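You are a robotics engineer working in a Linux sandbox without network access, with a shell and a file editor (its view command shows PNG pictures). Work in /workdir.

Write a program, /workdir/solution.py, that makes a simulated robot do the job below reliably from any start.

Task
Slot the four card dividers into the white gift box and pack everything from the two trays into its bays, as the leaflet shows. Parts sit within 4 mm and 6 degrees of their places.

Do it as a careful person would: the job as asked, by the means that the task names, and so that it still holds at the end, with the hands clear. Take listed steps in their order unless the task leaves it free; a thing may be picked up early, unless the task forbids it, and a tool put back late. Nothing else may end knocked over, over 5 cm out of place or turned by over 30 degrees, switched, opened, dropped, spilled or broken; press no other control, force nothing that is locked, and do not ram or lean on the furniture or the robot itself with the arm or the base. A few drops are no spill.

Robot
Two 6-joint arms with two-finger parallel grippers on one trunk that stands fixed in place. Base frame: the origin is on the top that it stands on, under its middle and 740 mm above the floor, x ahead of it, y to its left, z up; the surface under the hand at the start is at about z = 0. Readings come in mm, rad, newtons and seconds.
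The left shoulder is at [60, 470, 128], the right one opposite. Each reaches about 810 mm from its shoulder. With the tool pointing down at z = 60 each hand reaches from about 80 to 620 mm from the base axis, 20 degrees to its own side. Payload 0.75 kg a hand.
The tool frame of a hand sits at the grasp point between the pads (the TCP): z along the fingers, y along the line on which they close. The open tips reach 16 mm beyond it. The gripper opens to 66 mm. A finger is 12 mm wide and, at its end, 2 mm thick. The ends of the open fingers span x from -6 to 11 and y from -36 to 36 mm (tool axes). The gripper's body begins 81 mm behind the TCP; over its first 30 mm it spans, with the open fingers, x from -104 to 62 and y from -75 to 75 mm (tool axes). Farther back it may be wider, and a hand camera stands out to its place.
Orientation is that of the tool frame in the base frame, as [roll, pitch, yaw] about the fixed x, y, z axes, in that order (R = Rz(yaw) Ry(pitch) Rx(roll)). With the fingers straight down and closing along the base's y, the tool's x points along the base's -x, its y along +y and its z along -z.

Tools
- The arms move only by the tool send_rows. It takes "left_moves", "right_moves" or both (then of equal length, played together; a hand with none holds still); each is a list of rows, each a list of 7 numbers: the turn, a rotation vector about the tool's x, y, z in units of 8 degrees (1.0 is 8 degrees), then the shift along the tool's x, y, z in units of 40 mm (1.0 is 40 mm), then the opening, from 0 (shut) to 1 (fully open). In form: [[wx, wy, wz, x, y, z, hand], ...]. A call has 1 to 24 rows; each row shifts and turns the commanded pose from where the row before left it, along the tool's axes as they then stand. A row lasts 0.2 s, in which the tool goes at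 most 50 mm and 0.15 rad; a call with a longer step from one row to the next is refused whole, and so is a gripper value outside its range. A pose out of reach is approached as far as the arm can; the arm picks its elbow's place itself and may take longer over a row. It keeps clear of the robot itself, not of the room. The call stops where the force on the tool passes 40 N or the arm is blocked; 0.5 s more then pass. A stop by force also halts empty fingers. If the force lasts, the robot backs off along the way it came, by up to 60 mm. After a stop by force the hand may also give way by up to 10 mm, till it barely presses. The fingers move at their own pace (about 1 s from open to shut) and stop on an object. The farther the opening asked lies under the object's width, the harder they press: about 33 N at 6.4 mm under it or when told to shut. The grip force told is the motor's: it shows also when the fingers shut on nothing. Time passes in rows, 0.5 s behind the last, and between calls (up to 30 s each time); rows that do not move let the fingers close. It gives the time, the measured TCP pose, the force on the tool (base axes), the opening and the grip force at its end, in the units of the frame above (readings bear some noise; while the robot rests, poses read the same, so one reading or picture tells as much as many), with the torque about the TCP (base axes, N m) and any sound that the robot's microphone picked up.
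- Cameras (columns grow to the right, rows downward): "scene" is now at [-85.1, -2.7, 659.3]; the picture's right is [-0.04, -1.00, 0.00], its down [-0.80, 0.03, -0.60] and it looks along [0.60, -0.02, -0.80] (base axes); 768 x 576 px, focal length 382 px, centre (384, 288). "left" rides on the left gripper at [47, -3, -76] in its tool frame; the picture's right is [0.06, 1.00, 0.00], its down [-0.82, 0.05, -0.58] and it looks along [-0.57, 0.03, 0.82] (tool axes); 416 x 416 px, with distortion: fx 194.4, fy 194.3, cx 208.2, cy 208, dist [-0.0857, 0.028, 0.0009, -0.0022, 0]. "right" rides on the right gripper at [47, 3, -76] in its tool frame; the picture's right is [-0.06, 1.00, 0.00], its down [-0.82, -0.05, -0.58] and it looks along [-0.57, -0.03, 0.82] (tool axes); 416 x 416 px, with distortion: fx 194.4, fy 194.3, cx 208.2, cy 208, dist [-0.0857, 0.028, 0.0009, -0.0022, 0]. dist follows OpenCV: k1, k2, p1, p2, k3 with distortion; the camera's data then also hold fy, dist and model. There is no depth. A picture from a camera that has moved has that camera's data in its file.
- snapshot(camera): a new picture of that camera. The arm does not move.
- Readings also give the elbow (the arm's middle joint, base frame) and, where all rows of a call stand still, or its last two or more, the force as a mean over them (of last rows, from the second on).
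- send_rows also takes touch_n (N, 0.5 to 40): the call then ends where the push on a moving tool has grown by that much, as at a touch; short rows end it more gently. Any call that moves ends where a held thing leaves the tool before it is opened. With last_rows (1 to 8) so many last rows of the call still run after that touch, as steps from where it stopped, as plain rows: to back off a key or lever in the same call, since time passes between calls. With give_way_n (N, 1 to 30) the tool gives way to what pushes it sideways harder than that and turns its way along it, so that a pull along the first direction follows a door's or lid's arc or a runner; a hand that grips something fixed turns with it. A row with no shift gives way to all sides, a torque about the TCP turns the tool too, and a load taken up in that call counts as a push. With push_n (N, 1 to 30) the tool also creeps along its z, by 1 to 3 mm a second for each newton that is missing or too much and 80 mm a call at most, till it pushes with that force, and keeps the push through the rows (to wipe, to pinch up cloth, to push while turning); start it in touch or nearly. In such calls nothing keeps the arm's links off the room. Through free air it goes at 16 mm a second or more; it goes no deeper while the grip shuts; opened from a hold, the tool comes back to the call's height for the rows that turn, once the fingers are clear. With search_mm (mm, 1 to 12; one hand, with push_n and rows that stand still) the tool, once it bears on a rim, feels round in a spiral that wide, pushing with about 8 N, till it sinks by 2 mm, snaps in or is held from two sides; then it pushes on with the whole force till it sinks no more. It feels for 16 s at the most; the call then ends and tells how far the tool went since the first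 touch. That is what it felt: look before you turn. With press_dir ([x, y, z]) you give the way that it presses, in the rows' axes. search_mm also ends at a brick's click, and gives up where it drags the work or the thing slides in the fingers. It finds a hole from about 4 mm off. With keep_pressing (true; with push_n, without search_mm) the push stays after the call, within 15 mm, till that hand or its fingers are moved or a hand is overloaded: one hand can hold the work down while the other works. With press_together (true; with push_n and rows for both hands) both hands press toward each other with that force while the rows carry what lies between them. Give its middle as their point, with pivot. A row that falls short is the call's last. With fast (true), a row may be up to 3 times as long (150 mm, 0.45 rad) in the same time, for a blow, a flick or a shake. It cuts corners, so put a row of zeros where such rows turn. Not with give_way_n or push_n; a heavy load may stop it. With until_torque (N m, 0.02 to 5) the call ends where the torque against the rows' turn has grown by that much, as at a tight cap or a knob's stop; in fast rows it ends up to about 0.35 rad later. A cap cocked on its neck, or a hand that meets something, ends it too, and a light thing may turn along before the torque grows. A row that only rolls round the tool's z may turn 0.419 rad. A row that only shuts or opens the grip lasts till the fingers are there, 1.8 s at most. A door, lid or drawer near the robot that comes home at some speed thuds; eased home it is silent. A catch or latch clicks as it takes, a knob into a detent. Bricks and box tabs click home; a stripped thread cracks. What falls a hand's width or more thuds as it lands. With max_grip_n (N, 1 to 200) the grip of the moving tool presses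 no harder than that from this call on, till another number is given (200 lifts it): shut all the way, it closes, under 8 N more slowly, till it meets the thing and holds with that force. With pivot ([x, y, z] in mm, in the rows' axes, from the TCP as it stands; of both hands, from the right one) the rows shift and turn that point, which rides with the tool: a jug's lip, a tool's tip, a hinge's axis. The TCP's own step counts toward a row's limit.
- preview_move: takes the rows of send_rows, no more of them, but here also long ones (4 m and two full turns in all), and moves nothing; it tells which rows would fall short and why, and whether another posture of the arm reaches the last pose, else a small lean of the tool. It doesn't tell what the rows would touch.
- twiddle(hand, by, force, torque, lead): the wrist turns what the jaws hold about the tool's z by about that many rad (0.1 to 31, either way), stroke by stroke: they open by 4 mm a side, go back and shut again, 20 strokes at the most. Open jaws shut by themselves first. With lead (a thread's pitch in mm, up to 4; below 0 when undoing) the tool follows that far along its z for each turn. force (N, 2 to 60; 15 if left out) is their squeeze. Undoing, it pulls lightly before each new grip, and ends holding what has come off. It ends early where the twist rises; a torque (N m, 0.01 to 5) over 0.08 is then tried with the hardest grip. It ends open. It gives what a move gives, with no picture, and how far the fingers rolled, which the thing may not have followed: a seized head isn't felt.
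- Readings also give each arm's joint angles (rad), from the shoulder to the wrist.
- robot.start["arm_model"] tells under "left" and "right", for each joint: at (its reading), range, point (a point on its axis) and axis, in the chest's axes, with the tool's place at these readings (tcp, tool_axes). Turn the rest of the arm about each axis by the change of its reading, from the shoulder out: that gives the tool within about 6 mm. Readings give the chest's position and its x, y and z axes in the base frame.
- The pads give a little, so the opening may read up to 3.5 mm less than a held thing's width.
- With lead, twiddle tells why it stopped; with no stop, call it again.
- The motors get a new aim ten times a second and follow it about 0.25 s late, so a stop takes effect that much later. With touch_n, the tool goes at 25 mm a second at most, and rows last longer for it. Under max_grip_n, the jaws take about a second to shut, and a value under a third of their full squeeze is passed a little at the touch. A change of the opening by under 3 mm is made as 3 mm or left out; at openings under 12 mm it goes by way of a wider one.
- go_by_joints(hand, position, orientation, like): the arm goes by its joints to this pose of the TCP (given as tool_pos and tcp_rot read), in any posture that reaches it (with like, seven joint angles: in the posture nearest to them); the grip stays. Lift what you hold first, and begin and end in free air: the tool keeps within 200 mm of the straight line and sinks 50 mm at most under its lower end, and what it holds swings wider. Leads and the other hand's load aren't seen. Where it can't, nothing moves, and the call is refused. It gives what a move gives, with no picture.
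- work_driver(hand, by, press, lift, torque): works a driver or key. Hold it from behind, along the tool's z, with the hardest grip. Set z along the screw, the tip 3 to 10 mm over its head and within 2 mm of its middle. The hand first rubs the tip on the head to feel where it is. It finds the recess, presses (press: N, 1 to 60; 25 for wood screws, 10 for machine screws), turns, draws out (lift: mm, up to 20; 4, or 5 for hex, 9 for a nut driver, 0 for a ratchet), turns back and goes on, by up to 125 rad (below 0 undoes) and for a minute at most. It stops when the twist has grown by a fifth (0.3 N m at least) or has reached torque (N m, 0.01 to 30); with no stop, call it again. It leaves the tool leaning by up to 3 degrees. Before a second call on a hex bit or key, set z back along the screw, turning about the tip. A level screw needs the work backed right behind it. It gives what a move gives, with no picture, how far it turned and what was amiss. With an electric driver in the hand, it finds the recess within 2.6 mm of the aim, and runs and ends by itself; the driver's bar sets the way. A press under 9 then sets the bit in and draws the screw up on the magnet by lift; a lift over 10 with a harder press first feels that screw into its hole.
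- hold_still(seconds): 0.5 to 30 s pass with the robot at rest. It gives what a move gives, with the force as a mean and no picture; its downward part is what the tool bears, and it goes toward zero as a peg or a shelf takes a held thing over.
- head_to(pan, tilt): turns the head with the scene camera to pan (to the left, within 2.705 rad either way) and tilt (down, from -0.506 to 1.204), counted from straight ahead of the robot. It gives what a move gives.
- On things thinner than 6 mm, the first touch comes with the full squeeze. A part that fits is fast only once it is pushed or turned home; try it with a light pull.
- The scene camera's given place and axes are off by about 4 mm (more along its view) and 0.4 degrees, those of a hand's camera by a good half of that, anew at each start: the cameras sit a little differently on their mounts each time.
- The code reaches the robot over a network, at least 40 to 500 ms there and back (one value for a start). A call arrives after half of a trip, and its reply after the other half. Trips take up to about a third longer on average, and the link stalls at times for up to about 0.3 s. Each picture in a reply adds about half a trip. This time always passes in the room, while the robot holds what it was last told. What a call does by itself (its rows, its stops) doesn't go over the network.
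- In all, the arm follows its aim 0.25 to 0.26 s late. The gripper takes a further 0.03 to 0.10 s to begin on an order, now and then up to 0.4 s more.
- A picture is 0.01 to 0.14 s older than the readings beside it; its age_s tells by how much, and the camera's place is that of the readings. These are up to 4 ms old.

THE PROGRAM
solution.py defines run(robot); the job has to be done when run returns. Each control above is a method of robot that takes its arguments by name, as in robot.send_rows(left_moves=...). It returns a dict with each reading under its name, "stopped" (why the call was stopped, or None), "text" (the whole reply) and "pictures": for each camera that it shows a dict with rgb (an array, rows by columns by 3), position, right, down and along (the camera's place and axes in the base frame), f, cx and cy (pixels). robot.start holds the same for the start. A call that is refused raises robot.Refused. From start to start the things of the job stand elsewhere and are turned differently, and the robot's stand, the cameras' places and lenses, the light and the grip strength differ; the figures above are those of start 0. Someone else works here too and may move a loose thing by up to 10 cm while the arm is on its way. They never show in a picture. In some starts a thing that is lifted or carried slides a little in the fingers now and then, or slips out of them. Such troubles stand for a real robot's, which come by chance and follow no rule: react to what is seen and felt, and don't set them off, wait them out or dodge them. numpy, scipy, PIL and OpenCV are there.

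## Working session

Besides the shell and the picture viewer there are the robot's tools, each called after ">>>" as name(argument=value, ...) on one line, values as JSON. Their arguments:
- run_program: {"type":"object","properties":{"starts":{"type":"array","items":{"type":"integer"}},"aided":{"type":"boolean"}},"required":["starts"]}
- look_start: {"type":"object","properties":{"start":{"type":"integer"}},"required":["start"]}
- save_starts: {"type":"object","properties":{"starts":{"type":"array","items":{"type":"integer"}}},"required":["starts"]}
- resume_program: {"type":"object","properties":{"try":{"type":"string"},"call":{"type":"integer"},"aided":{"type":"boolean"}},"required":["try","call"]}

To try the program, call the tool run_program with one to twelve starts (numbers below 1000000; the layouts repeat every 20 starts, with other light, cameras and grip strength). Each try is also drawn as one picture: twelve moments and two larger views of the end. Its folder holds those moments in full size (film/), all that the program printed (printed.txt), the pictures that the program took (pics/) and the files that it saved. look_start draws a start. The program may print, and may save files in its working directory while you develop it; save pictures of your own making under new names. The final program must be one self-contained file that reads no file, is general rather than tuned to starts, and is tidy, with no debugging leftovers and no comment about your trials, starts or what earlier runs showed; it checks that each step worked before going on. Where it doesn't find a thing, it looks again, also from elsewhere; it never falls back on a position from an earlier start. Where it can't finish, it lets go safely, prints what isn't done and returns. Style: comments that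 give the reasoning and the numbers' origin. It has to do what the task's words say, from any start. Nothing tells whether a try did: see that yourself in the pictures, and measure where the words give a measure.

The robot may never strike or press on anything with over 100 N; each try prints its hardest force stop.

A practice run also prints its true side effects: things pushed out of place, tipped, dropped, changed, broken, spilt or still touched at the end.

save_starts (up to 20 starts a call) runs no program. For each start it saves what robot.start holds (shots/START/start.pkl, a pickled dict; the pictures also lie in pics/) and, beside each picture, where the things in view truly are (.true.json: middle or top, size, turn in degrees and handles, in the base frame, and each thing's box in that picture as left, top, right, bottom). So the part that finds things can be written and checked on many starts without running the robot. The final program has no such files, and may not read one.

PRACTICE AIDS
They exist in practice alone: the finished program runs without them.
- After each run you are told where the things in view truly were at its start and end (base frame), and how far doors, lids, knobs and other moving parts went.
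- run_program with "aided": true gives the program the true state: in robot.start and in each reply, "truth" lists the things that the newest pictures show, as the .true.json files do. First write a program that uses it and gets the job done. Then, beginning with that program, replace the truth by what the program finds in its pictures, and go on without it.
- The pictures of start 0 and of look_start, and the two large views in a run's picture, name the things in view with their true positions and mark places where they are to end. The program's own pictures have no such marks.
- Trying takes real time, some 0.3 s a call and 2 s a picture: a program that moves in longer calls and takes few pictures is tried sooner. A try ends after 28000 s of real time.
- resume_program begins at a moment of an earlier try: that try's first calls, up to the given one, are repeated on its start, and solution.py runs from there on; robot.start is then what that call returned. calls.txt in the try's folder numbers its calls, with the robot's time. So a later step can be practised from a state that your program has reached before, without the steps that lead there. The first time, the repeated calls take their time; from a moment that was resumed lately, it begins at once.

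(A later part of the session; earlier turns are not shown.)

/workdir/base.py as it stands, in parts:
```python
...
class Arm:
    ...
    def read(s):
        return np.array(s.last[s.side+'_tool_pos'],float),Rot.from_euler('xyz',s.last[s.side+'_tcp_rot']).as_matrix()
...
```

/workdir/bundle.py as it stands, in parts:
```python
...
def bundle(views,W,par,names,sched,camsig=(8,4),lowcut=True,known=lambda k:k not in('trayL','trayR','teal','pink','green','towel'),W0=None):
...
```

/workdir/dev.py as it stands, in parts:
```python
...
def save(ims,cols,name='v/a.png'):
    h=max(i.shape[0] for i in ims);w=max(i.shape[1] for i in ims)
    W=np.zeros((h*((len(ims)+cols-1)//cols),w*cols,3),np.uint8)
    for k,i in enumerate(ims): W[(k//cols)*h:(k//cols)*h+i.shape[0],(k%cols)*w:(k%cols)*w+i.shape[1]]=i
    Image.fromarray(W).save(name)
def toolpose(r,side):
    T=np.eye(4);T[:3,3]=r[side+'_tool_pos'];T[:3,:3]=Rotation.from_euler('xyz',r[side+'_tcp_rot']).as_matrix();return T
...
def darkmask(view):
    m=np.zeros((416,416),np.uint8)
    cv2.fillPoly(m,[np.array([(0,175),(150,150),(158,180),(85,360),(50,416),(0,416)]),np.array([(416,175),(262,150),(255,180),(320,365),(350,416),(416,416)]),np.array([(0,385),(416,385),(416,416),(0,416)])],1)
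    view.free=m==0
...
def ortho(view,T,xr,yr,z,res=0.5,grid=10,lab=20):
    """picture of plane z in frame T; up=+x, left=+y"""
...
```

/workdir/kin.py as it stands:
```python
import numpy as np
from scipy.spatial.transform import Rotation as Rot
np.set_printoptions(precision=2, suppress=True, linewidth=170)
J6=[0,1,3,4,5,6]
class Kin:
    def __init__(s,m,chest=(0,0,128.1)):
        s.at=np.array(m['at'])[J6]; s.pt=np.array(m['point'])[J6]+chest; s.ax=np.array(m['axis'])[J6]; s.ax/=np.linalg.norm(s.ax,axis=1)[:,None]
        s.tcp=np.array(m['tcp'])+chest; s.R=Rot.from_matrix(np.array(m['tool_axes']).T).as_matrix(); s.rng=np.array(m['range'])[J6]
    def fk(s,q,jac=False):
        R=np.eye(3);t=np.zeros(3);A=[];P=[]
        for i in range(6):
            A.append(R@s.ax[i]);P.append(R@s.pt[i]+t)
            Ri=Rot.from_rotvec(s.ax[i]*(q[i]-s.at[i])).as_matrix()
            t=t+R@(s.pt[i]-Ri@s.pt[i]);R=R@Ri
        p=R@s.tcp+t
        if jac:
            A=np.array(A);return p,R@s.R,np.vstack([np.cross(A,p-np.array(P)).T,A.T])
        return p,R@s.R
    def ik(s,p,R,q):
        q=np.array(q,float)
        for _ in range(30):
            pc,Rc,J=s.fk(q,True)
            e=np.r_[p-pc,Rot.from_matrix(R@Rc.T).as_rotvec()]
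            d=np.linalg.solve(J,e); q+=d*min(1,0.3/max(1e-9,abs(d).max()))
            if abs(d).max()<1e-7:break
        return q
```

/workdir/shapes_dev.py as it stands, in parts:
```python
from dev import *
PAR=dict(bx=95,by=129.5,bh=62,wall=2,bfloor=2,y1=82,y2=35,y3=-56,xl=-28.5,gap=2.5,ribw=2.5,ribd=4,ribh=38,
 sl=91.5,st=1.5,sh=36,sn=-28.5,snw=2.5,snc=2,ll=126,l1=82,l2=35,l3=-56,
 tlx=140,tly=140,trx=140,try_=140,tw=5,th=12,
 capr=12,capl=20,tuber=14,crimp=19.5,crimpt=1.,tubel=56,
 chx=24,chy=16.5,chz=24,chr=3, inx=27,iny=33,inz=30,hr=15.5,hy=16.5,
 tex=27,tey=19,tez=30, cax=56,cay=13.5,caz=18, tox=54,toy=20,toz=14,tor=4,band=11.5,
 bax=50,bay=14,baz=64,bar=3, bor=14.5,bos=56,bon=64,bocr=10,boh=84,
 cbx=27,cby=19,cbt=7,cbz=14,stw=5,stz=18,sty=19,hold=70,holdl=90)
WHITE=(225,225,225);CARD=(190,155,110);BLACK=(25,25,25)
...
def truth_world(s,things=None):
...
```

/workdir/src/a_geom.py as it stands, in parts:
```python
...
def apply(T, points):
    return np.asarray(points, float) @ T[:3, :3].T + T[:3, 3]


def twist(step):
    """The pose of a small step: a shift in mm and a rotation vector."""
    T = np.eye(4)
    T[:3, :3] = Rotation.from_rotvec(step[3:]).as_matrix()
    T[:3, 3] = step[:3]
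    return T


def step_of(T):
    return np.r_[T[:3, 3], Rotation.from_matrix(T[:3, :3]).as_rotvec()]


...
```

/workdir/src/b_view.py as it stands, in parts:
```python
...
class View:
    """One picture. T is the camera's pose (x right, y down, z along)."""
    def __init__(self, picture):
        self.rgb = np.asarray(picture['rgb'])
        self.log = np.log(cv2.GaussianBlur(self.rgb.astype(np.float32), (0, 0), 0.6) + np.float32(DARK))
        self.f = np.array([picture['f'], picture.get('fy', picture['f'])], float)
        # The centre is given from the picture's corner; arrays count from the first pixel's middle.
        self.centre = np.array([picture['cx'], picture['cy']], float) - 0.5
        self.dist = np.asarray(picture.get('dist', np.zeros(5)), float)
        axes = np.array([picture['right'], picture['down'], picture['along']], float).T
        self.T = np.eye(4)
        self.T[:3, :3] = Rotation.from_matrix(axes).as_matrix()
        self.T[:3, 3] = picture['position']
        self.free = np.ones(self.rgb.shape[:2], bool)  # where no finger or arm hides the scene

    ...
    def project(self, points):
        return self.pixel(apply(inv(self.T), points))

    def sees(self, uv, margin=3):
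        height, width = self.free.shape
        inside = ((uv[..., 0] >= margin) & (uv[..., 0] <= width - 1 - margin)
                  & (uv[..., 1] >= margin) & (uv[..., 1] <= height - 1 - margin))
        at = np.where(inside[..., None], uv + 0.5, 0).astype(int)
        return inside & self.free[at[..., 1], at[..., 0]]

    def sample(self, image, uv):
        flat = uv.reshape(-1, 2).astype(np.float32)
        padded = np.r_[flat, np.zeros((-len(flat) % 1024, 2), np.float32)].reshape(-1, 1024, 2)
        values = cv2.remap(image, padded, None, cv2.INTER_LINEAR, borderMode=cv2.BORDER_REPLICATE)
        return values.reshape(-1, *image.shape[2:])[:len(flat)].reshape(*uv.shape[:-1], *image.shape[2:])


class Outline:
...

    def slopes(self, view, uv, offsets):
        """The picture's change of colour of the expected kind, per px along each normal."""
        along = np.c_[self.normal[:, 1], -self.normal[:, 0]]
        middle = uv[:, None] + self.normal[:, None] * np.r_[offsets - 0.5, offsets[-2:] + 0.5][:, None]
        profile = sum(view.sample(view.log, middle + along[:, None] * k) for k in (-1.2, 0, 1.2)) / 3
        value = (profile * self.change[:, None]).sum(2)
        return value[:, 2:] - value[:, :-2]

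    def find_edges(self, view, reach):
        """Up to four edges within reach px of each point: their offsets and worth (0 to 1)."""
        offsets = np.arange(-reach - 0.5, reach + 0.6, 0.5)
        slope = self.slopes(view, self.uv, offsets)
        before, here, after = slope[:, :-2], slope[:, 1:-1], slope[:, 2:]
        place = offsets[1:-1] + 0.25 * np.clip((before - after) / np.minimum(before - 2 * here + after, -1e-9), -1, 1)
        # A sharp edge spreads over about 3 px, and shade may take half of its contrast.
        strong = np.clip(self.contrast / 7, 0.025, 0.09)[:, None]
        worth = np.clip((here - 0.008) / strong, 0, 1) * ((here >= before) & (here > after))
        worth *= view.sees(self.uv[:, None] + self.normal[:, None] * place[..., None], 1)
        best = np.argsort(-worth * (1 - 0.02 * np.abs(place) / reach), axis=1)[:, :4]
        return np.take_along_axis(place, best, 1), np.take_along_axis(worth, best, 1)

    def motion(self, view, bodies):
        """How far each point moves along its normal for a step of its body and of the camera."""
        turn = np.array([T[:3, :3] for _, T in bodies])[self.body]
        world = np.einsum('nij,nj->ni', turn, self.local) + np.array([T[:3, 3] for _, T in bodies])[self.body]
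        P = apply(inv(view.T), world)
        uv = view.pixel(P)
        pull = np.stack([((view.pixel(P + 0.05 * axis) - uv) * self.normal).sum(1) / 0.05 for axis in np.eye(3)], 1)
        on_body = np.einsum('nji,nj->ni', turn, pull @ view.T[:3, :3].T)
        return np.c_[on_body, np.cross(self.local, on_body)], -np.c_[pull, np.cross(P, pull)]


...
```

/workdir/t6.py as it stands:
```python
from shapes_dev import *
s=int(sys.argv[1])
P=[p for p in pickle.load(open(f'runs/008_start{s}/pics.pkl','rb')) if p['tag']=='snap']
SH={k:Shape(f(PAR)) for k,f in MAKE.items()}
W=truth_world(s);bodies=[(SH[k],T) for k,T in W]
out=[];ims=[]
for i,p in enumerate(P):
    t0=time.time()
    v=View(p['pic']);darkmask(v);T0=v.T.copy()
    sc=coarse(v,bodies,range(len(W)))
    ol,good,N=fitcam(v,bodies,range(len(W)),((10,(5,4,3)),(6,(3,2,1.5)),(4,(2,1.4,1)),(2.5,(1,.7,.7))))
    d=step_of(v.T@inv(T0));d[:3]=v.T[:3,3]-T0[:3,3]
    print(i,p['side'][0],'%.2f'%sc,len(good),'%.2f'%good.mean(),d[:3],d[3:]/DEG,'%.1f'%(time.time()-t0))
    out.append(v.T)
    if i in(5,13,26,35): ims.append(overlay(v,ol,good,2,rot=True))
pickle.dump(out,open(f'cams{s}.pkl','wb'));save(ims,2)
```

View /workdir/v/a.png

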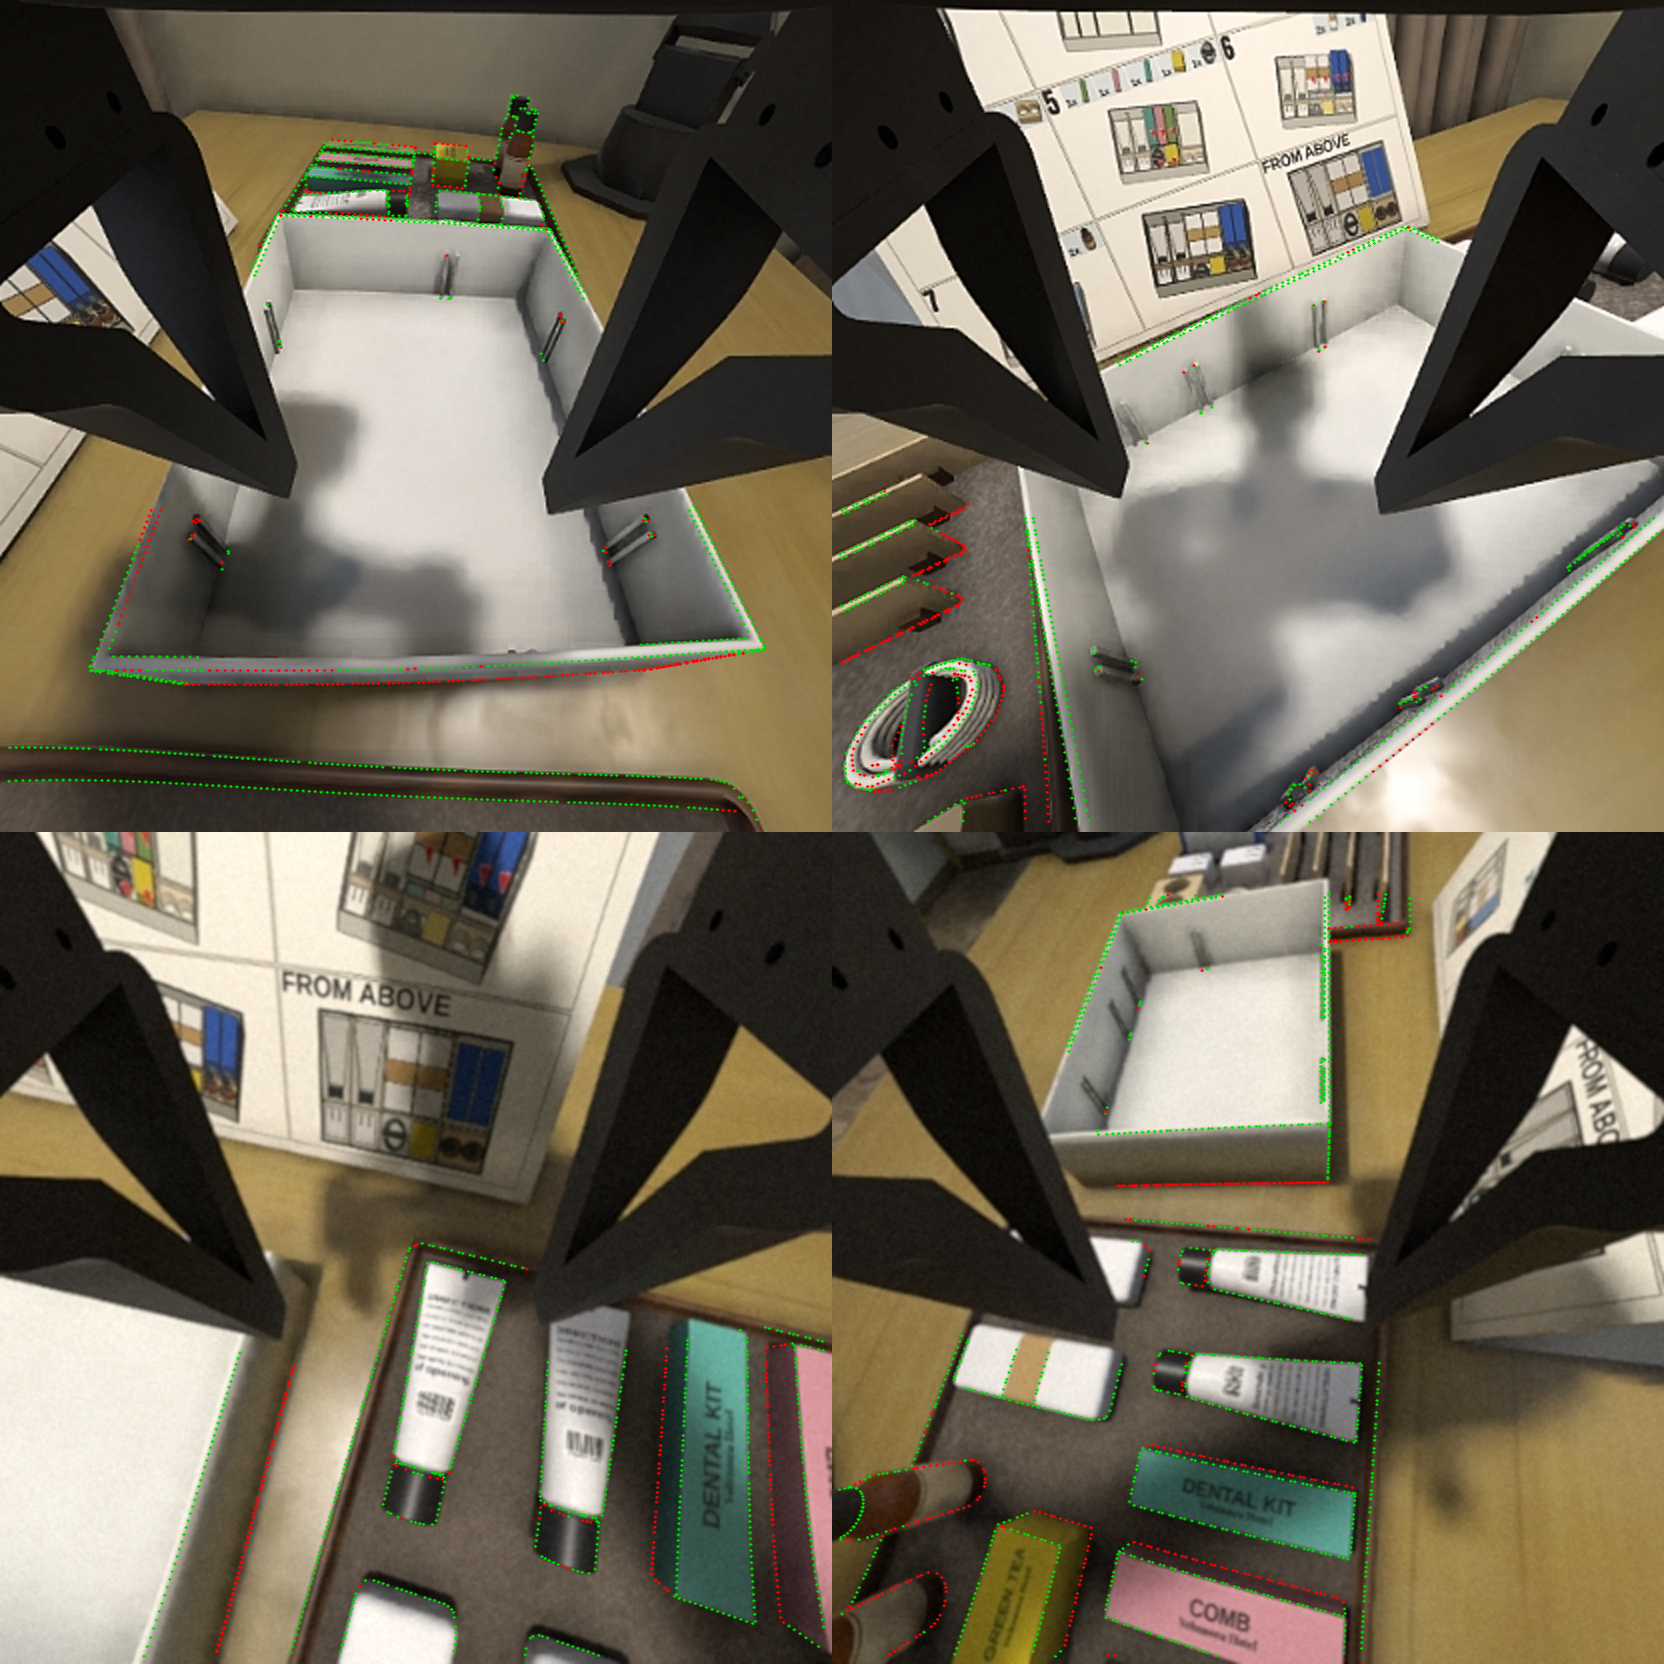

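```bash
cd /workdir; python - <<'E'
s=open('src/b_view.py').read()
s=s.replace("""        self.log = np.log(cv2.GaussianBlur(self.rgb.astype(np.float32), (0, 0), 0.6) + np.float32(DARK))
""","""        self.smooth = cv2.GaussianBlur(self.rgb.astype(np.float32), (0, 0), 0.5) + np.float32(DARK)
        self.log = np.log(self.smooth)
""")
a=s.index("    def slopes(");b=s.index("    def motion(")
s=s[:a]+'''    def find_edges(self, view, reach):
        """Up to four edges within reach px of each point: their offsets and worth (0 to 1)."""
        offsets = np.arange(-reach - 1.0, reach + 1.1, 0.5)
        along = np.c_[self.normal[:, 1], -self.normal[:, 0]]
        line = self.uv[:, None] + self.normal[:, None] * offsets[:, None]
        profile = sum(view.sample(view.smooth, line + along[:, None] * k) for k in (-1.2, 0, 1.2)) / 3
        # Blur acts on the plain values, so they place an edge; their log weighs it, in shade too.
        plain, log = ((values * self.change[:, None]).sum(2) for values in (profile, np.log(profile)))
        slope = plain[:, 2:] - plain[:, :-2]
        before, here, after = slope[:, :-2], slope[:, 1:-1], slope[:, 2:]
        place = offsets[2:-2] + 0.25 * np.clip((before - after) / np.minimum(before - 2 * here + after, -1e-9), -1, 1)
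        # A sharp edge spreads over about 3 px, and shade may take half of its contrast.
        strong = np.clip(self.contrast / 7, 0.025, 0.09)[:, None]
        worth = np.clip((log[:, 3:-1] - log[:, 1:-3] - 0.008) / strong, 0, 1) * ((here >= before) & (here > after))
        worth *= view.sees(self.uv[:, None] + self.normal[:, None] * place[..., None], 1)
        best = np.argsort(-worth * (1 - 0.02 * np.abs(place) / reach), axis=1)[:, :4]
        return np.take_along_axis(place, best, 1), np.take_along_axis(worth, best, 1)

'''+s[b:]
open('src/b_view.py','w').write(s)
E
sed -i "s/toz=14/toz=18/; s/caz=18/caz=16/; s/capr=12/capr=11/; s/capl=20/capl=17/; s/tuber=14/tuber=12.5/; s/wall=2,/wall=2.5,/; s/tw=5,th=12/tw=6,th=11/;s/cbt=7,cbz=14/cbt=5,cbz=17/;s/sty=19/sty=21/" shapes_dev.py
cat > t8.py <<'E'
from bundle import *
s=7
P=[p for p in pickle.load(open(f'runs/008_start{s}/pics.pkl','rb')) if p['tag']=='snap']
_,W,C=pickle.load(open(f'fit{s}.pkl','rb'));views=[]
for p,T in zip(P,C):
    v=View(p['pic']);darkmask(v);v.T=T;views.append(v)
W0=[T.copy() for k,T in truth_world(s)];par=dict(PAR)
names=[k for k in par if k not in('hold','holdl','bfloor')]
ols,good,sd=bundle(views,W,par,names,((4,(2,1.4,1)),(3,(1.4,1,.8)),(2.5,(1,.7,.7))),W0=W0)
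pickle.dump((par,W,[v.T for v in views]),open('fit7.pkl','wb'))
# closest views of ribs, rectified on the wall
B=W[0][1];ims=[]
spots=[(sx*91,y,sx,0) for sx in(1,-1) for y in (81.5,34.5,-56.5)]+[(-27.5,sy*125.5,0,sy) for sy in(1,-1)]
for x,y,sx,sy in spots:
    c=apply(B,[x,y,30]);n=-B[:3,:3]@[sx,sy,0]
    def sc(v):
        d=v.T[:3,3]-c
        return (d@n)/np.linalg.norm(d)**2.5*v.sees(v.project(c),25)
    for v in sorted(views[:24],key=sc)[::-1][:1]:
        F=np.eye(4);F[:3,0]=[0,0,1];F[:3,2]=n;F[:3,1]=np.cross(n,[0,0,1]);F[:3,3]=apply(B,[x,y,0])
        ims.append(np.clip(ortho(v,F,(-4,66),(-14,14),0,0.125,grid=10,lab=10)*1.3,0,255).astype(np.uint8))
save(ims,8)
E
rm v/a.png; time python t8.py
```

```text
reach 4 good 0.646
reach 3 good 0.655
reach 2.5 good 0.657
bx=94.77(0.04) by=129.31(0.06) bh=60.76(0.10) wall=2.77(0.02) y1=81.28(0.16) y2=34.11(0.17) y3=-56.87(0.14) xl=-27.60(0.11) gap=2.48(0.08) ribw=1.88(0.13) ribd=2.41(0.06) ribh=38.61(0.18) sl=91.09(0.10) st=1.53(0.01) sh=35.12(0.13) sn=-27.28(0.11) snw=2.14(0.07) snc=1.74(0.14) ll=125.90(0.13) l1=80.38(0.18) l2=33.55(0.21) l3=-57.82(0.44) tlx=140.57(0.09) tly=139.92(0.08) trx=138.92(0.09) try_=140.65(0.10) tw=6.85(0.05) th=9.69(0.12) capr=11.45(0.05) capl=17.82(0.09) tuber=12.05(0.05) crimp=20.01(0.08) crimpt=-0.46(0.17) tubel=55.71(0.09) chx=23.89(0.07) chy=16.39(0.07) chz=23.41(0.23) chr=2.28(0.24) inx=27.10(0.06) iny=32.98(0.09) inz=28.99(0.13) hr=15.57(0.06) hy=16.07(0.08) tex=27.05(0.07) tey=19.05(0.05) tez=28.52(0.18) cax=55.70(0.09) cay=13.60(0.03) caz=15.47(0.15) tox=53.99(0.06) toy=20.35(0.04) toz=16.87(0.15) tor=3.74(0.13) band=11.88(0.03) bax=49.94(0.09) bay=13.99(0.05) baz=63.27(0.19) bar=3.57(0.18) bor=13.57(0.09) bos=55.88(0.66) bon=65.62(0.22) bocr=9.94(0.05) boh=83.00(0.21) cbx=28.05(0.08)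 cby=18.87(0.05) cbt=5.14(0.08) cbz=15.70(0.14) stw=4.11(0.07) stz=17.11(0.17) sty=20.08(0.11)
real	0m46.147s
user	0m47.027s
sys	0m0.712s
```

View /workdir/v/a.png

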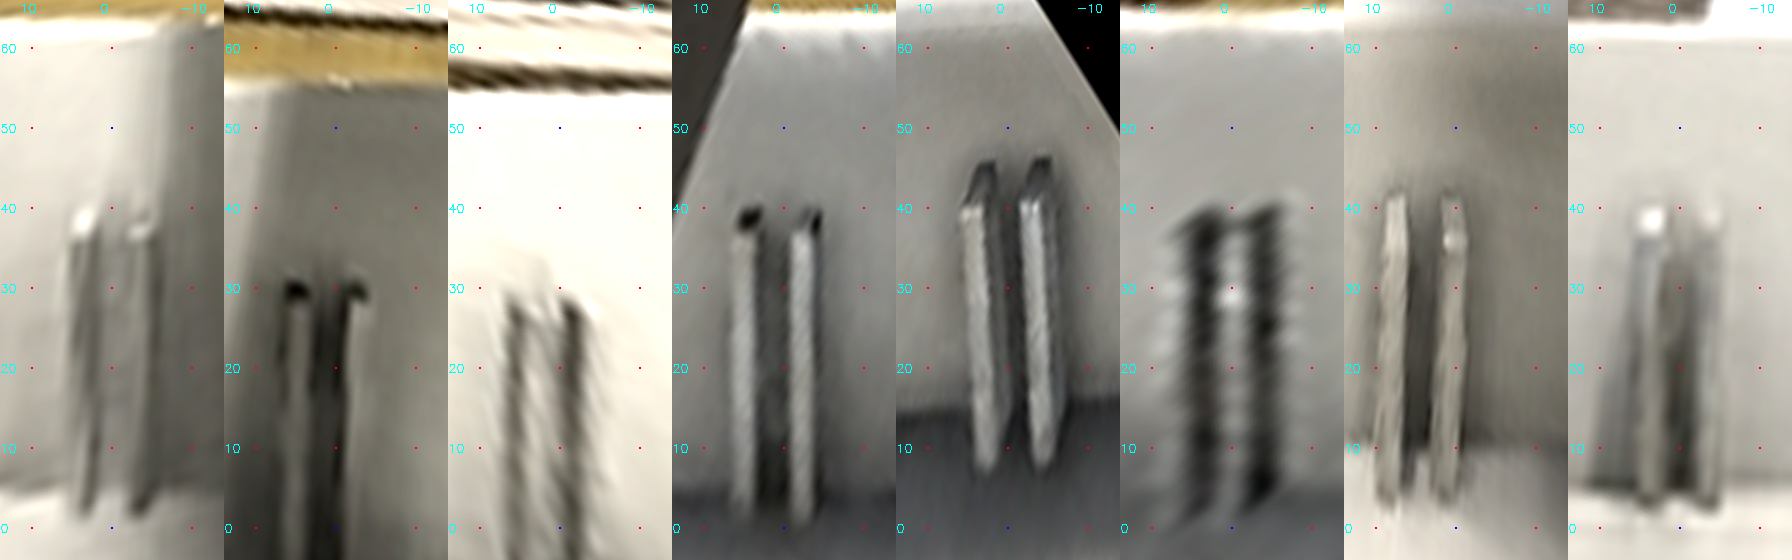

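```bash
cd /workdir; python - <<'E'
import re
s=open('shapes_dev.py').read()
a=s.index('PAR=dict');b=s.index('WHITE=')
s=s[:a]+'''PAR=dict(bx=95,by=129.5,bh=62,wall=2.5,bfloor=2.5,y1=81.3,y2=34.3,y3=-56.8,xl=-27.5,gap=2.4,ribw=2.4,ribd=3,ribh=38.5,
 sl=91.3,st=1.5,sh=36,sn=-27.5,snw=2.2,snc=1.7,ll=126,l1=81.3,l2=34.3,l3=-56.8,
 tlx=140,tly=140,trx=140,try_=140,tw=6.8,th=11,
 capr=11.5,capl=18,tuber=12.3,crimp=20,crimpt=.3,tubel=56,
 chx=24,chy=16.5,chz=24,chr=2.5, inx=27,iny=33,inz=30,hr=15.5,hy=16.1,
 tex=27,tey=19,tez=30, cax=56,cay=13.5,caz=16.5, tox=54,toy=20.3,toz=18,tor=4,band=12,
 bax=50,bay=14,baz=64,bar=3.5, bor=14.3,bos=56.5,bon=66,bocr=10,boh=84,
 cbx=27.5,cby=19,cbt=5.1,cbz=16.7,stw=4.1,stz=18,sty=20,hold=70,holdl=90)
'''+s[b:]
open('shapes_dev.py','w').write(s)
E
cat > t9.py <<'E'
from bundle import *
s=int(sys.argv[1])
P=[p for p in pickle.load(open(f'runs/008_start{s}/pics.pkl','rb')) if p['tag']=='snap']
if s==7: _,W,C=pickle.load(open(f'fit{s}.pkl','rb'))
else: C=pickle.load(open(f'cams{s}.pkl','rb'));W=truth_world(s)
views=[]
for p,T in zip(P,C):
    v=View(p['pic']);darkmask(v);v.T=T;views.append(v)
W0=[T.copy() for k,T in truth_world(s)];par=dict(PAR)
ols,good,sd=bundle(views,W,par,[],((6,(3,2,1.5)),(4,(2,1.4,1)),(3,(1.4,1,.8)),(2.5,(1,.7,.7))),W0=W0,known=lambda k:k not in('trayL','trayR','teal','pink','green','towel') and (s==7 or k!='box'))
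pickle.dump((par,W,[v.T for v in views],sd[:6*len(views)].reshape(-1,6),[g.mean() for g in good]),open(f'fitb{s}.pkl','wb'))
for i,(p,v) in enumerate(zip(P,views)):
    T=toolpose(p['r'],p['side']);M=inv(T)@View(p['pic']).T;Tt=v.T@inv(M);e=step_of(inv(T)@Tt)
    print(i,p['side'][0],'%.2f %.2f'%(good[i].mean(),sd[6*i:6*i+3].max()),Tt[:3,3]-T[:3,3],T[:3,:3]@e[3:]/DEG,'tool',e[3:]/DEG,np.array(p['r'][p['side']+'_joint angles'])[[0,1,3,4,5,6]])
E
python t6.py 0 >/dev/null & python t9.py 7; wait; python t9.py 0 > o0.txt
```

```text
reach 6 good 0.631
reach 4 good 0.638
reach 3 good 0.641
reach 2.5 good 0.641

0 l 0.55 0.32 [6.37 4.06 2.92] [ 3.43  0.22 -4.58] tool [-3.05  0.6   4.8 ] [ 0.61  0.16  1.74 -0.1   1.23  0.42]
1 l 0.54 0.77 [2.46 5.58 2.18] [ 3.51  1.6  -4.62] tool [-3.24  0.46  5.05] [ 0.17 -0.24  2.1   0.01  1.12  0.59]
2 l 0.60 0.30 [6.95 5.89 4.11] [ 3.68  0.3  -4.37] tool [-2.8  -1.47  4.77] [ 0.74  0.    1.9  -0.17  1.23  1.22]
3 l 0.73 0.47 [5.88 4.81 2.44] [ 2.49  1.97 -4.85] tool [-2.49  2.6   4.54] [ 0.23  0.04  1.89  0.01  1.33 -0.03]
4 l 0.59 0.37 [4.34 5.96 0.31] [ 2.71  0.8  -4.97] tool [-2.34  1.33  5.05] [ 0.35 -0.04  1.9   0.08  1.18  0.32]
5 l 0.60 0.30 [ 4.69  6.07 -0.01] [ 3.52  0.06 -4.79] tool [-2.38  0.75  5.4 ] [ 0.52 -0.3   2.19  0.04  0.96  0.58]
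6 l 0.70 0.32 [7.85 6.75 3.81] [ 2.43  0.6  -4.58] tool [-3.46  0.08  3.91] [0.66 0.05 1.83 0.02 1.55 0.6 ]
7 l 0.67 0.31 [7.64 5.82 3.93] [ 3.46  0.49 -4.44] tool [-2.4   0.31  5.1 ] [ 0.59 -0.21  2.17 -0.23  1.06  0.57]
8 l 0.63 0.35 [9.15 1.65 5.23] [ 3.16  0.67 -3.98] tool [-1.1   2.78  4.16] [ 0.76  0.01  1.85 -0.26  1.46 -0.58]
9 l 0.62 0.24 [ 3.21 -0.33  1.17] [ 2.81  0.7  -4.98] tool [2.06 2.73 4.63] [ 0.42  0.2   1.67  0.11  1.33 -1.51]
10 l 0.62 0.47 [ 5.18 -0.1   3.98] [ 3.14  0.82 -3.86] tool [0.63 2.91 4.07] [ 0.53  0.23  1.54 -0.23  1.46 -1.26]
11 l 0.63 0.36 [ 2.03 -0.81  0.79] [ 3.2   1.57 -5.35] tool [2.36 2.36 5.5 ] [ 0.1  -0.18  2.18  0.19  0.95 -1.49]
12 l 0.63 0.32 [5.26 0.14 2.83] [ 2.7   0.73 -4.13] tool [1.4  3.03 3.7 ] [ 0.65  0.32  1.4  -0.04  1.66 -1.35]
13 l 0.65 0.30 [5.78 2.77 1.33] [ 2.72  0.36 -4.9 ] tool [0.33 3.26 4.56] [ 0.56 -0.08  1.93  0.11  1.34 -0.94]
14 l 0.63 0.27 [5.81 1.05 1.33] [ 3.44  0.06 -4.78] tool [0.56 2.73 5.19] [ 0.63 -0.08  1.96  0.    1.08 -0.93]
15 l 0.61 0.25 [5.69 0.78 2.5 ] [ 3.01  0.42 -4.48] tool [-0.13  3.12  4.42] [ 0.59  0.27  1.52 -0.03  1.4  -0.87]
16 l 0.72 0.27 [ 6.12 -0.83  6.63] [ 3.33 -0.9  -3.38] tool [-1.09  2.75  3.82] [ 1.13  0.64  1.04 -0.31  1.56 -0.65]
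17 l 0.70 0.33 [5.9  1.58 1.44] [ 2.59 -0.92 -4.72] tool [-0.61  2.92  4.57] [ 0.93  0.52  1.23  0.14  1.35 -0.59]
18 l 0.74 0.30 [6.32 1.48 3.92] [ 2.85 -1.75 -4.  ] tool [-1.53  2.31  4.42] [ 1.15  0.68  0.95 -0.02  1.35 -0.28]
19 l 0.74 0.24 [7.9  1.5  4.35] [ 2.79 -0.95 -4.34] tool [-2.    2.2   4.33] [ 1.09  0.59  1.19 -0.04  1.42 -0.16]
20 l 0.66 0.27 [7.   1.35 3.12] [ 2.43 -0.36 -4.04] tool [-1.07  2.82  3.64] [ 0.97  0.62  1.01  0.02  1.7  -0.54]
21 l 0.74 0.32 [4.74 8.07 1.75] [ 1.92 -1.55 -4.28] tool [-2.01 -2.08  4.  ] [1.05 0.73 0.86 0.18 1.57 1.41]
22 l 0.48 0.38 [ 5.07  4.41 -1.77] [ 4.05  0.57 -3.67] tool [-3.49  2.48  3.45] [1.01 0.63 1.09 0.09 1.35 0.6 ]
23 l 0.59 0.32 [7.16 4.48 5.37] [ 2.83 -1.63 -3.78] tool [-2.93 -0.83  3.96] [ 1.15  0.64  1.01 -0.15  1.51  0.74]
24 l 0.34 0.57 [-12.05   2.4   -1.15] [ 7.34  2.51 -2.6 ] tool [-7.08  0.77  4.03] [ 1.09  0.43  1.47 -0.2   1.05  1.46]
25 l 0.26 0.72 [-5.88  0.89 -0.45] [ 7.36  7.09 -0.74] tool [-8.26  5.79  1.82] [ 1.08  0.48  1.3  -0.13  1.29  1.28]
26 r 0.66 0.51 [ 3.68 -5.66 -0.01] [-3.48 -1.15 -1.02] tool [ 3.31 -0.    1.88] [0.54 0.52 1.21 0.14 1.63 0.17]
27 r 0.72 0.31 [ 4.49 -5.14 -0.59] [-3.23 -2.15 -0.31] tool [ 3.49 -1.63  0.6 ] [0.78 0.12 1.82 0.06 1.27 0.6 ]
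28 r 0.68 0.26 [ 5.49 -5.41  1.35] [-2.86 -2.06 -0.26] tool [ 3.41 -0.75  0.5 ] [ 0.73  0.11  1.83 -0.06  1.28  0.35]
29 r 0.71 0.22 [ 4.17 -5.7  -0.04] [-2.66 -1.37  0.09] tool [ 2.91 -0.53 -0.47] [ 0.62 -0.25  2.25 -0.04  1.01  0.34]
30 r 0.67 0.40 [ 3.95 -6.42  1.11] [-3.36 -1.56 -0.61] tool [ 2.51 -2.69  0.77] [ 0.56 -0.2   2.02 -0.06  1.37  0.97]
31 r 0.69 0.42 [ 2.8  -4.49 -0.89] [-2.4  -1.22  0.03] tool [ 2.44 -0.87 -0.73] [ 0.66 -0.08  2.08 -0.    0.88  0.54]
32 r 0.67 0.37 [ 1.95 -6.95 -0.65] [-3.37 -0.95 -0.7 ] tool [3.27 0.16 1.43] [0.41 0.26 1.54 0.14 1.55 0.02]
33 r 0.70 0.35 [ 4.2 -5.7  1.9] [-2.75 -2.26 -0.54] tool [ 3.19 -1.49  0.77] [ 0.66  0.11  1.75 -0.1   1.34  0.45]
34 r 0.71 0.43 [ 6.21 -3.61  4.22] [-2.84 -1.99 -0.74] tool [2.69 1.98 1.22] [ 0.59  0.2   1.64 -0.29  1.46 -0.51]
35 r 0.64 0.29 [ 3.83 -1.53 -0.58] [-3.14 -2.06 -0.15] tool [ 1.86  3.24 -0.43] [ 0.77  0.13  1.85  0.01  1.01 -0.86]
36 r 0.62 0.34 [ 7.19 -0.87  0.96] [-2.76 -1.45 -0.54] tool [0.94 3.02 0.05] [ 0.81  0.19  1.72 -0.21  1.15 -0.84]
37 r 0.57 0.43 [ 3.9  -1.87 -1.63] [-3.4  -1.16 -0.46] tool [ 1.88  3.1  -0.05] [ 0.64  0.29  1.55  0.13  1.12 -0.78]
38 r 0.66 0.31 [ 4.32 -3.64 -1.1 ] [-3.95 -0.18 -0.33] tool [-1.29  3.65  0.89] [ 0.39 -0.13  2.04  0.06  1.37 -1.58]
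39 r 0.64 0.31 [ 5.87 -4.01  2.13] [-3.36 -1.27 -0.49] tool [1.22 3.26 1.02] [ 0.47 -0.05  1.97 -0.18  1.4  -1.02]
40 r 0.64 0.36 [ 5.21 -1.29  1.4 ] [-4.03 -1.37 -1.09] tool [0.01 3.97 1.88] [ 0.53  0.38  1.33 -0.09  1.66 -1.32]
41 r 0.71 0.29 [ 6.01 -0.06  2.68] [-3.72 -2.88 -0.86] tool [1.75 4.09 1.75] [ 0.8   0.43  1.32 -0.1   1.6  -0.98]
42 r 0.60 0.26 [ 5.62 -0.04  0.46] [-3.5  -2.77 -1.55] tool [1.65 3.74 2.37] [ 0.9   0.72  0.84 -0.06  1.79 -0.88]
43 r 0.73 0.26 [ 6.49 -1.23 -0.87] [-3.57 -2.61 -0.72] tool [1.69 3.79 1.7 ] [ 0.9   0.53  1.25  0.04  1.58 -0.88]
44 r 0.65 0.30 [ 6.24 -1.6  -1.8 ] [-3.22 -1.87 -0.43] tool [1.68 3.33 0.37] [ 0.93  0.42  1.45  0.05  1.23 -0.73]
45 r 0.62 0.28 [ 6.79 -0.83 -1.87] [-3.32 -2.65 -0.82] tool [2.66 3.23 1.08] [ 1.04  0.53  1.23  0.06  1.42 -0.53]
46 r 0.64 0.36 [ 5.33 -1.11 -3.28] [-3.37 -2.01 -0.57] tool [1.89 3.44 0.55] [ 0.94  0.45  1.37  0.14  1.26 -0.73]
47 r 0.59 0.45 [ 6.45 -2.48  0.68] [-2.17 -3.15 -0.38] tool [ 3.27 -2.02  0.18] [ 1.08  0.35  1.57 -0.2   1.2   0.75]
48 r 0.71 0.24 [ 6.09 -3.71  1.35] [-2.95 -3.21 -0.55] tool [ 3.55 -1.93  1.73] [ 0.97  0.39  1.43 -0.03  1.61  0.67]
49 r 0.75 0.61 [ 6.49 -1.38  2.48] [-2.34 -2.63 -0.81] tool [ 3.32 -1.36  0.42] [ 1.02  0.44  1.4  -0.27  1.26  0.68]
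50 r 0.67 0.33 [ 3.25 -4.33 -0.68] [-3.6  -2.66 -0.83] tool [ 2.48 -3.32  1.9 ] [0.81 0.53 1.21 0.11 1.63 1.07]
51 r 0.62 0.34 [ 3.92 -5.48 -2.48] [-3.12 -3.32 -0.81] tool [ 1.77 -4.    1.52] [1.01 0.53 1.23 0.03 1.54 1.34]
```

```bash
cd /workdir; cat > t10.py <<'E'
from dev import *
from kin import Kin,J6
from scipy.optimize import least_squares
def torques(K,q):
    R=np.eye(3);t=np.zeros(3);A=[];P=[]
    for i in range(6):
        A.append(R@K.ax[i]);P.append(R@K.pt[i]+t)
        Ri=Rotation.from_rotvec(K.ax[i]*(q[i]-K.at[i])).as_matrix();t=t+R@(K.pt[i]-Ri@K.pt[i]);R=R@Ri
    p=R@K.tcp+t;Rt=R@K.R
    M=[(1,.8,P[1]*.3+P[2]*.7),(2,.9,(P[2]+P[4])/2),(5,.9,p+Rt@[8,0,-120])]
    return np.array([sum(m*9.81e-3*np.cross(c-P[j],[0,0,-1])@A[j] for k,m,c in M if k>=j) for j in range(6)])
def data(s,side):
    P=[p for p in pickle.load(open(f'runs/008_start{s}/pics.pkl','rb')) if p['tag']=='snap']
    par,W,C,sd,good=pickle.load(open(f'fitb{s}.pkl','rb'));am=pickle.load(open(f'runs/008_start{s}/log.pkl','rb'))[0]
    K=Kin(am[side]);D=[];prev=None
    for p,T,d,g in zip(P,C,sd,good):
        if p['side']!=side: continue
        q=np.array(p['r'][side+'_joint angles'])[J6];Tr=toolpose(p['r'],side)
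        if g>0.55 and prev is not None: D.append(dict(q=q,T=Tr,M=inv(Tr)@View(p['pic']).T,C=T,tau=torques(K,q),dq=q-prev,sd=d))
        prev=q
    return K,D
def fkT(K,q):
    p,R=K.fk(q);T=np.eye(4);T[:3,:3]=R;T[:3,3]=p;return T
if __name__=='__main__':
  for s in(7,0):
   for side in('left','right'):
    K,D=data(s,side);print('==',s,side,len(D),'tau',np.array([d['tau'] for d in D]).mean(0),np.array([d['tau'] for d in D]).std(0))
    for name,use in (('off',(1,0,0,0,0)),('off+comp',(1,1,0,0,0)),('off+dir',(1,0,1,0,0)),('off+sgn',(1,0,0,1,0)),('off+base',(1,0,0,0,1)),('all',(1,1,1,1,1))):
        sig=np.r_[[3*DEG*use[0]]*6,[1*DEG*use[1]]*6,[1*DEG*use[2]]*6,[1*DEG*use[3]]*6,[3*use[4]]*3,[1*DEG*use[4]]*3,[3]*3,[.5*DEG]*3]+1e-9
        def res(z,raw=False):
            x=z*sig;o=[]
            for d in D:
                q=d['q']+x[:6]+x[6:12]*d['tau']+x[12:18]*np.sign(d['dq'])+x[18:24]*np.tanh(d['tau']/.02)
                T=twist(x[24:30])@fkT(K,q)@inv(fkT(K,d['q']))@d['T']
                Tc=d['C']@inv(d['M']@twist(x[30:36]))
                o.append(np.r_[Tc[:3,3]-T[:3,3],step_of(Tc@inv(T))[3:]/DEG])
            o=np.array(o)
            return o if raw else np.r_[(o/[.6,.6,.6,.2,.2,.2]).ravel(),z]
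        r=least_squares(res,np.zeros(36),loss='soft_l1',max_nfev=15);x=r.x*sig;o=res(r.x,True)
        print(name,'rms',np.sqrt((o**2).mean(0)),'off',x[:6]/DEG,'mount',x[30:33],x[33:]/DEG)
        if name!='off': print('      ',*[x[6*k:6*k+6]/DEG for k in(1,2,3) if use[k]],x[24:27] if use[4] else '',x[27:30]/DEG if use[4] else '')
E
python t10.py
```

```text
== 7 left 21 tau [ 0.    6.5   3.78  0.03 -0.06  0.  ] [0.   2.08 0.12 0.1  0.1  0.01]
off rms [0.66 1.   1.93 0.24 0.27 0.06] off [ 0.47  0.87 -1.51 -2.54  2.23 -3.54] mount [3.12 3.18 1.3 ] [ 0.18 -0.19 -0.1 ]
off+comp rms [0.6  0.97 0.39 0.24 0.2  0.05] off [ 0.48  2.01 -1.41 -2.56  2.37 -3.52] mount [2.9  3.35 0.34] [ 0.02 -0.12 -0.05]
       [ 0.   -0.13 -0.07 -0.2   0.16 -0.  ]  
off+dir rms [0.64 0.92 1.74 0.27 0.25 0.07] off [ 0.49  0.86 -1.65 -2.51  2.42 -3.54] mount [3.18 2.53 2.33] [ 0.17 -0.2  -0.1 ]
       [-0.   -0.03  0.12  0.01 -0.02  0.01]  
off+sgn rms [0.61 0.95 1.85 0.28 0.24 0.06] off [ 0.5   0.75 -1.5  -2.54  2.48 -3.52] mount [3.2  2.71 2.14] [ 0.17 -0.22 -0.13]
       [-0.    0.08 -0.15 -0.04  0.14 -0.03]  
off+base rms [0.28 0.32 0.34 0.16 0.18 0.04] off [ 0.39 -0.14 -0.45 -2.82  2.23 -2.98] mount [ 2.65  3.21 -0.17] [ 0.04 -0.1  -0.06]
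       [ 0.33 -1.4  -0.22] [-0.1   0.4  -0.58]
all rms [0.27 0.3  0.3  0.16 0.17 0.04] off [ 0.36  0.2  -0.52 -2.74  2.13 -3.04] mount [2.68 3.08 0.07] [ 0.   -0.11 -0.06]
       [-0.   -0.03  0.03 -0.23  0.05 -0.  ] [ 0.    0.02  0.02 -0.02  0.   -0.  ] [ 0.    0.02 -0.06  0.   -0.01  0.05] [ 0.36 -1.02  0.18] [-0.03  0.3  -0.56]
== 7 right 25 tau [ 0.    6.72  3.72  0.03 -0.09  0.  ] [0.   1.65 0.08 0.09 0.1  0.01]
off rms [1.11 0.82 0.99 0.35 0.28 0.07] off [ 1.11  0.67 -0.54 -3.76  0.78  2.59] mount [-2.46  1.53 -0.47] [-0.01  0.12  0.21]
off+comp rms [1.09 0.81 0.9  0.37 0.28 0.07] off [ 1.12  0.9   0.25 -3.77  0.81  2.6 ] mount [-2.5   1.45 -0.62] [-0.02  0.13  0.22]
       [ 0.   -0.03 -0.22  0.27  0.14  0.02]  
off+dir rms [1.01 0.78 0.9  0.37 0.27 0.07] off [ 1.11  0.68 -0.55 -3.75  0.78  2.58] mount [-2.47  1.65 -0.54] [-0.03  0.12  0.21]
       [-0.05 -0.01  0.06 -0.07  0.06 -0.03]  
off+sgn rms [1.12 0.83 0.99 0.35 0.28 0.07] off [ 1.11  0.6  -0.48 -3.77  0.76  2.6 ] mount [-2.48  1.52 -0.5 ] [-0.    0.12  0.21]
       [ 0.    0.07 -0.05  0.02 -0.01  0.01]  
off+base rms [0.46 0.64 0.57 0.18 0.27 0.06] off [ 0.36  0.85  0.13 -3.4   0.8   2.24] mount [-2.8   0.59  0.1 ] [0.01 0.21 0.29]
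       [0.15 3.42 0.2 ] [ 0.23 -1.01  0.52]
all rms [0.45 0.61 0.57 0.18 0.26 0.06] off [ 0.36  0.99 -0.33 -3.38  0.75  2.16] mount [-2.85  0.4   0.38] [0.04 0.21 0.29]
       [-0.   -0.02  0.11  0.34  0.13 -0.  ] [ 0.    0.    0.02  0.03 -0.    0.02] [ 0.    0.11 -0.04 -0.   -0.02 -0.02] [0.09 3.43 0.74] [ 0.22 -1.05  0.45]
== 0 left 20 tau [ 0.    6.13  3.79  0.04 -0.05 -0.  ] [0.   2.11 0.12 0.1  0.11 0.01]
off rms [0.52 0.36 0.97 0.2  0.17 0.05] off [-0.3   0.31 -0.79  0.59  1.21  2.61] mount [ 2.53  2.79 -0.57] [ 0.01 -0.06 -0.17]
off+comp rms [0.47 0.35 0.48 0.17 0.13 0.05] off [-0.29  0.79 -0.51  0.55  1.21  2.63] mount [ 2.53  2.93 -1.13] [-0.05 -0.1  -0.2 ]
       [ 0.   -0.06 -0.08  0.07  0.17  0.02]  
off+dir rms [0.51 0.35 0.9  0.19 0.16 0.06] off [-0.31  0.3  -0.87  0.6   1.3   2.59] mount [ 2.56  2.47 -0.16] [ 0.01 -0.07 -0.17]
       [ 0.01 -0.02  0.01 -0.01 -0.05  0.02]  
off+sgn rms [0.52 0.31 0.91 0.2  0.17 0.07] off [-0.31  0.25 -0.8   0.58  1.33  2.61] mount [ 2.5   2.36 -0.06] [ 0.04 -0.08 -0.18]
       [ 0.    0.03 -0.09  0.06  0.07 -0.04]  
off+base rms [0.25 0.3  0.45 0.13 0.12 0.04] off [-0.04 -0.16 -0.62  0.31  1.21  2.96] mount [ 2.17  3.5  -1.84] [-0.03 -0.01 -0.15]
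       [ 0.11  0.47 -0.09] [-0.08  0.51 -0.04]
all rms [0.24 0.3  0.39 0.12 0.12 0.04] off [-0.06  0.11 -0.51  0.39  1.13  2.92] mount [ 2.24  3.42 -1.79] [-0.04 -0.02 -0.15]
       [-0.   -0.03 -0.02 -0.   -0.08 -0.  ] [ 0.01  0.02 -0.01  0.01 -0.04  0.02] [-0.    0.01 -0.06  0.   -0.02  0.04] [0.14 0.75 0.03] [-0.03  0.43 -0.04]
== 0 right 23 tau [ 0.    7.03  3.74  0.01 -0.1   0.  ] [0.   1.74 0.09 0.11 0.1  0.01]
off rms [2.33 1.99 2.04 0.25 0.38 0.14] off [ 1.73  1.16 -1.43 -5.35  1.7   2.82] mount [-1.36 -0.09  1.23] [ 0.17 -0.12  0.01]
off+comp rms [2.21 1.9  1.56 0.28 0.4  0.14] off [ 1.71  1.99  0.08 -5.34  1.74  2.82] mount [-1.26 -0.22  0.94] [ 0.09 -0.17 -0.02]
       [ 0.   -0.1  -0.42 -0.21  0.26 -0.07]  
off+dir rms [2.15 1.8  2.02 0.26 0.39 0.16] off [ 1.71  1.22 -1.47 -5.34  1.68  2.8 ] mount [-1.42 -0.01  0.98] [ 0.16 -0.14  0.01]
       [-0.07  0.05  0.12  0.05  0.09 -0.03]  
off+sgn rms [2.39 1.94 2.02 0.22 0.38 0.13] off [ 1.74  1.03 -1.39 -5.35  1.88  2.82] mount [-1.3  -0.45  1.77] [ 0.19 -0.13  0.01]
       [-0.    0.11 -0.14  0.03  0.09 -0.06]  
off+base rms [1.16 1.68 1.48 0.23 0.37 0.13] off [ 1.12 -0.06 -0.25 -5.48  1.7   2.68] mount [-1.98 -1.68  1.5 ] [ 0.09 -0.13  0.04]
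       [-0.03  5.2  -1.6 ] [-0.04  0.15  0.46]
all rms [1.12 1.66 1.47 0.19 0.36 0.13] off [ 1.16  0.06  0.26 -5.5   1.74  2.7 ] mount [-1.96 -2.36  2.32] [ 0.14 -0.14  0.04]
       [-0.   -0.   -0.17  0.26  0.45  0.  ] [-0.01 -0.01  0.01  0.01  0.01 -0.  ] [ 0.    0.01  0.03  0.07  0.   -0.05] [-0.04  5.18 -0.26] [-0.02  0.14  0.44]
```

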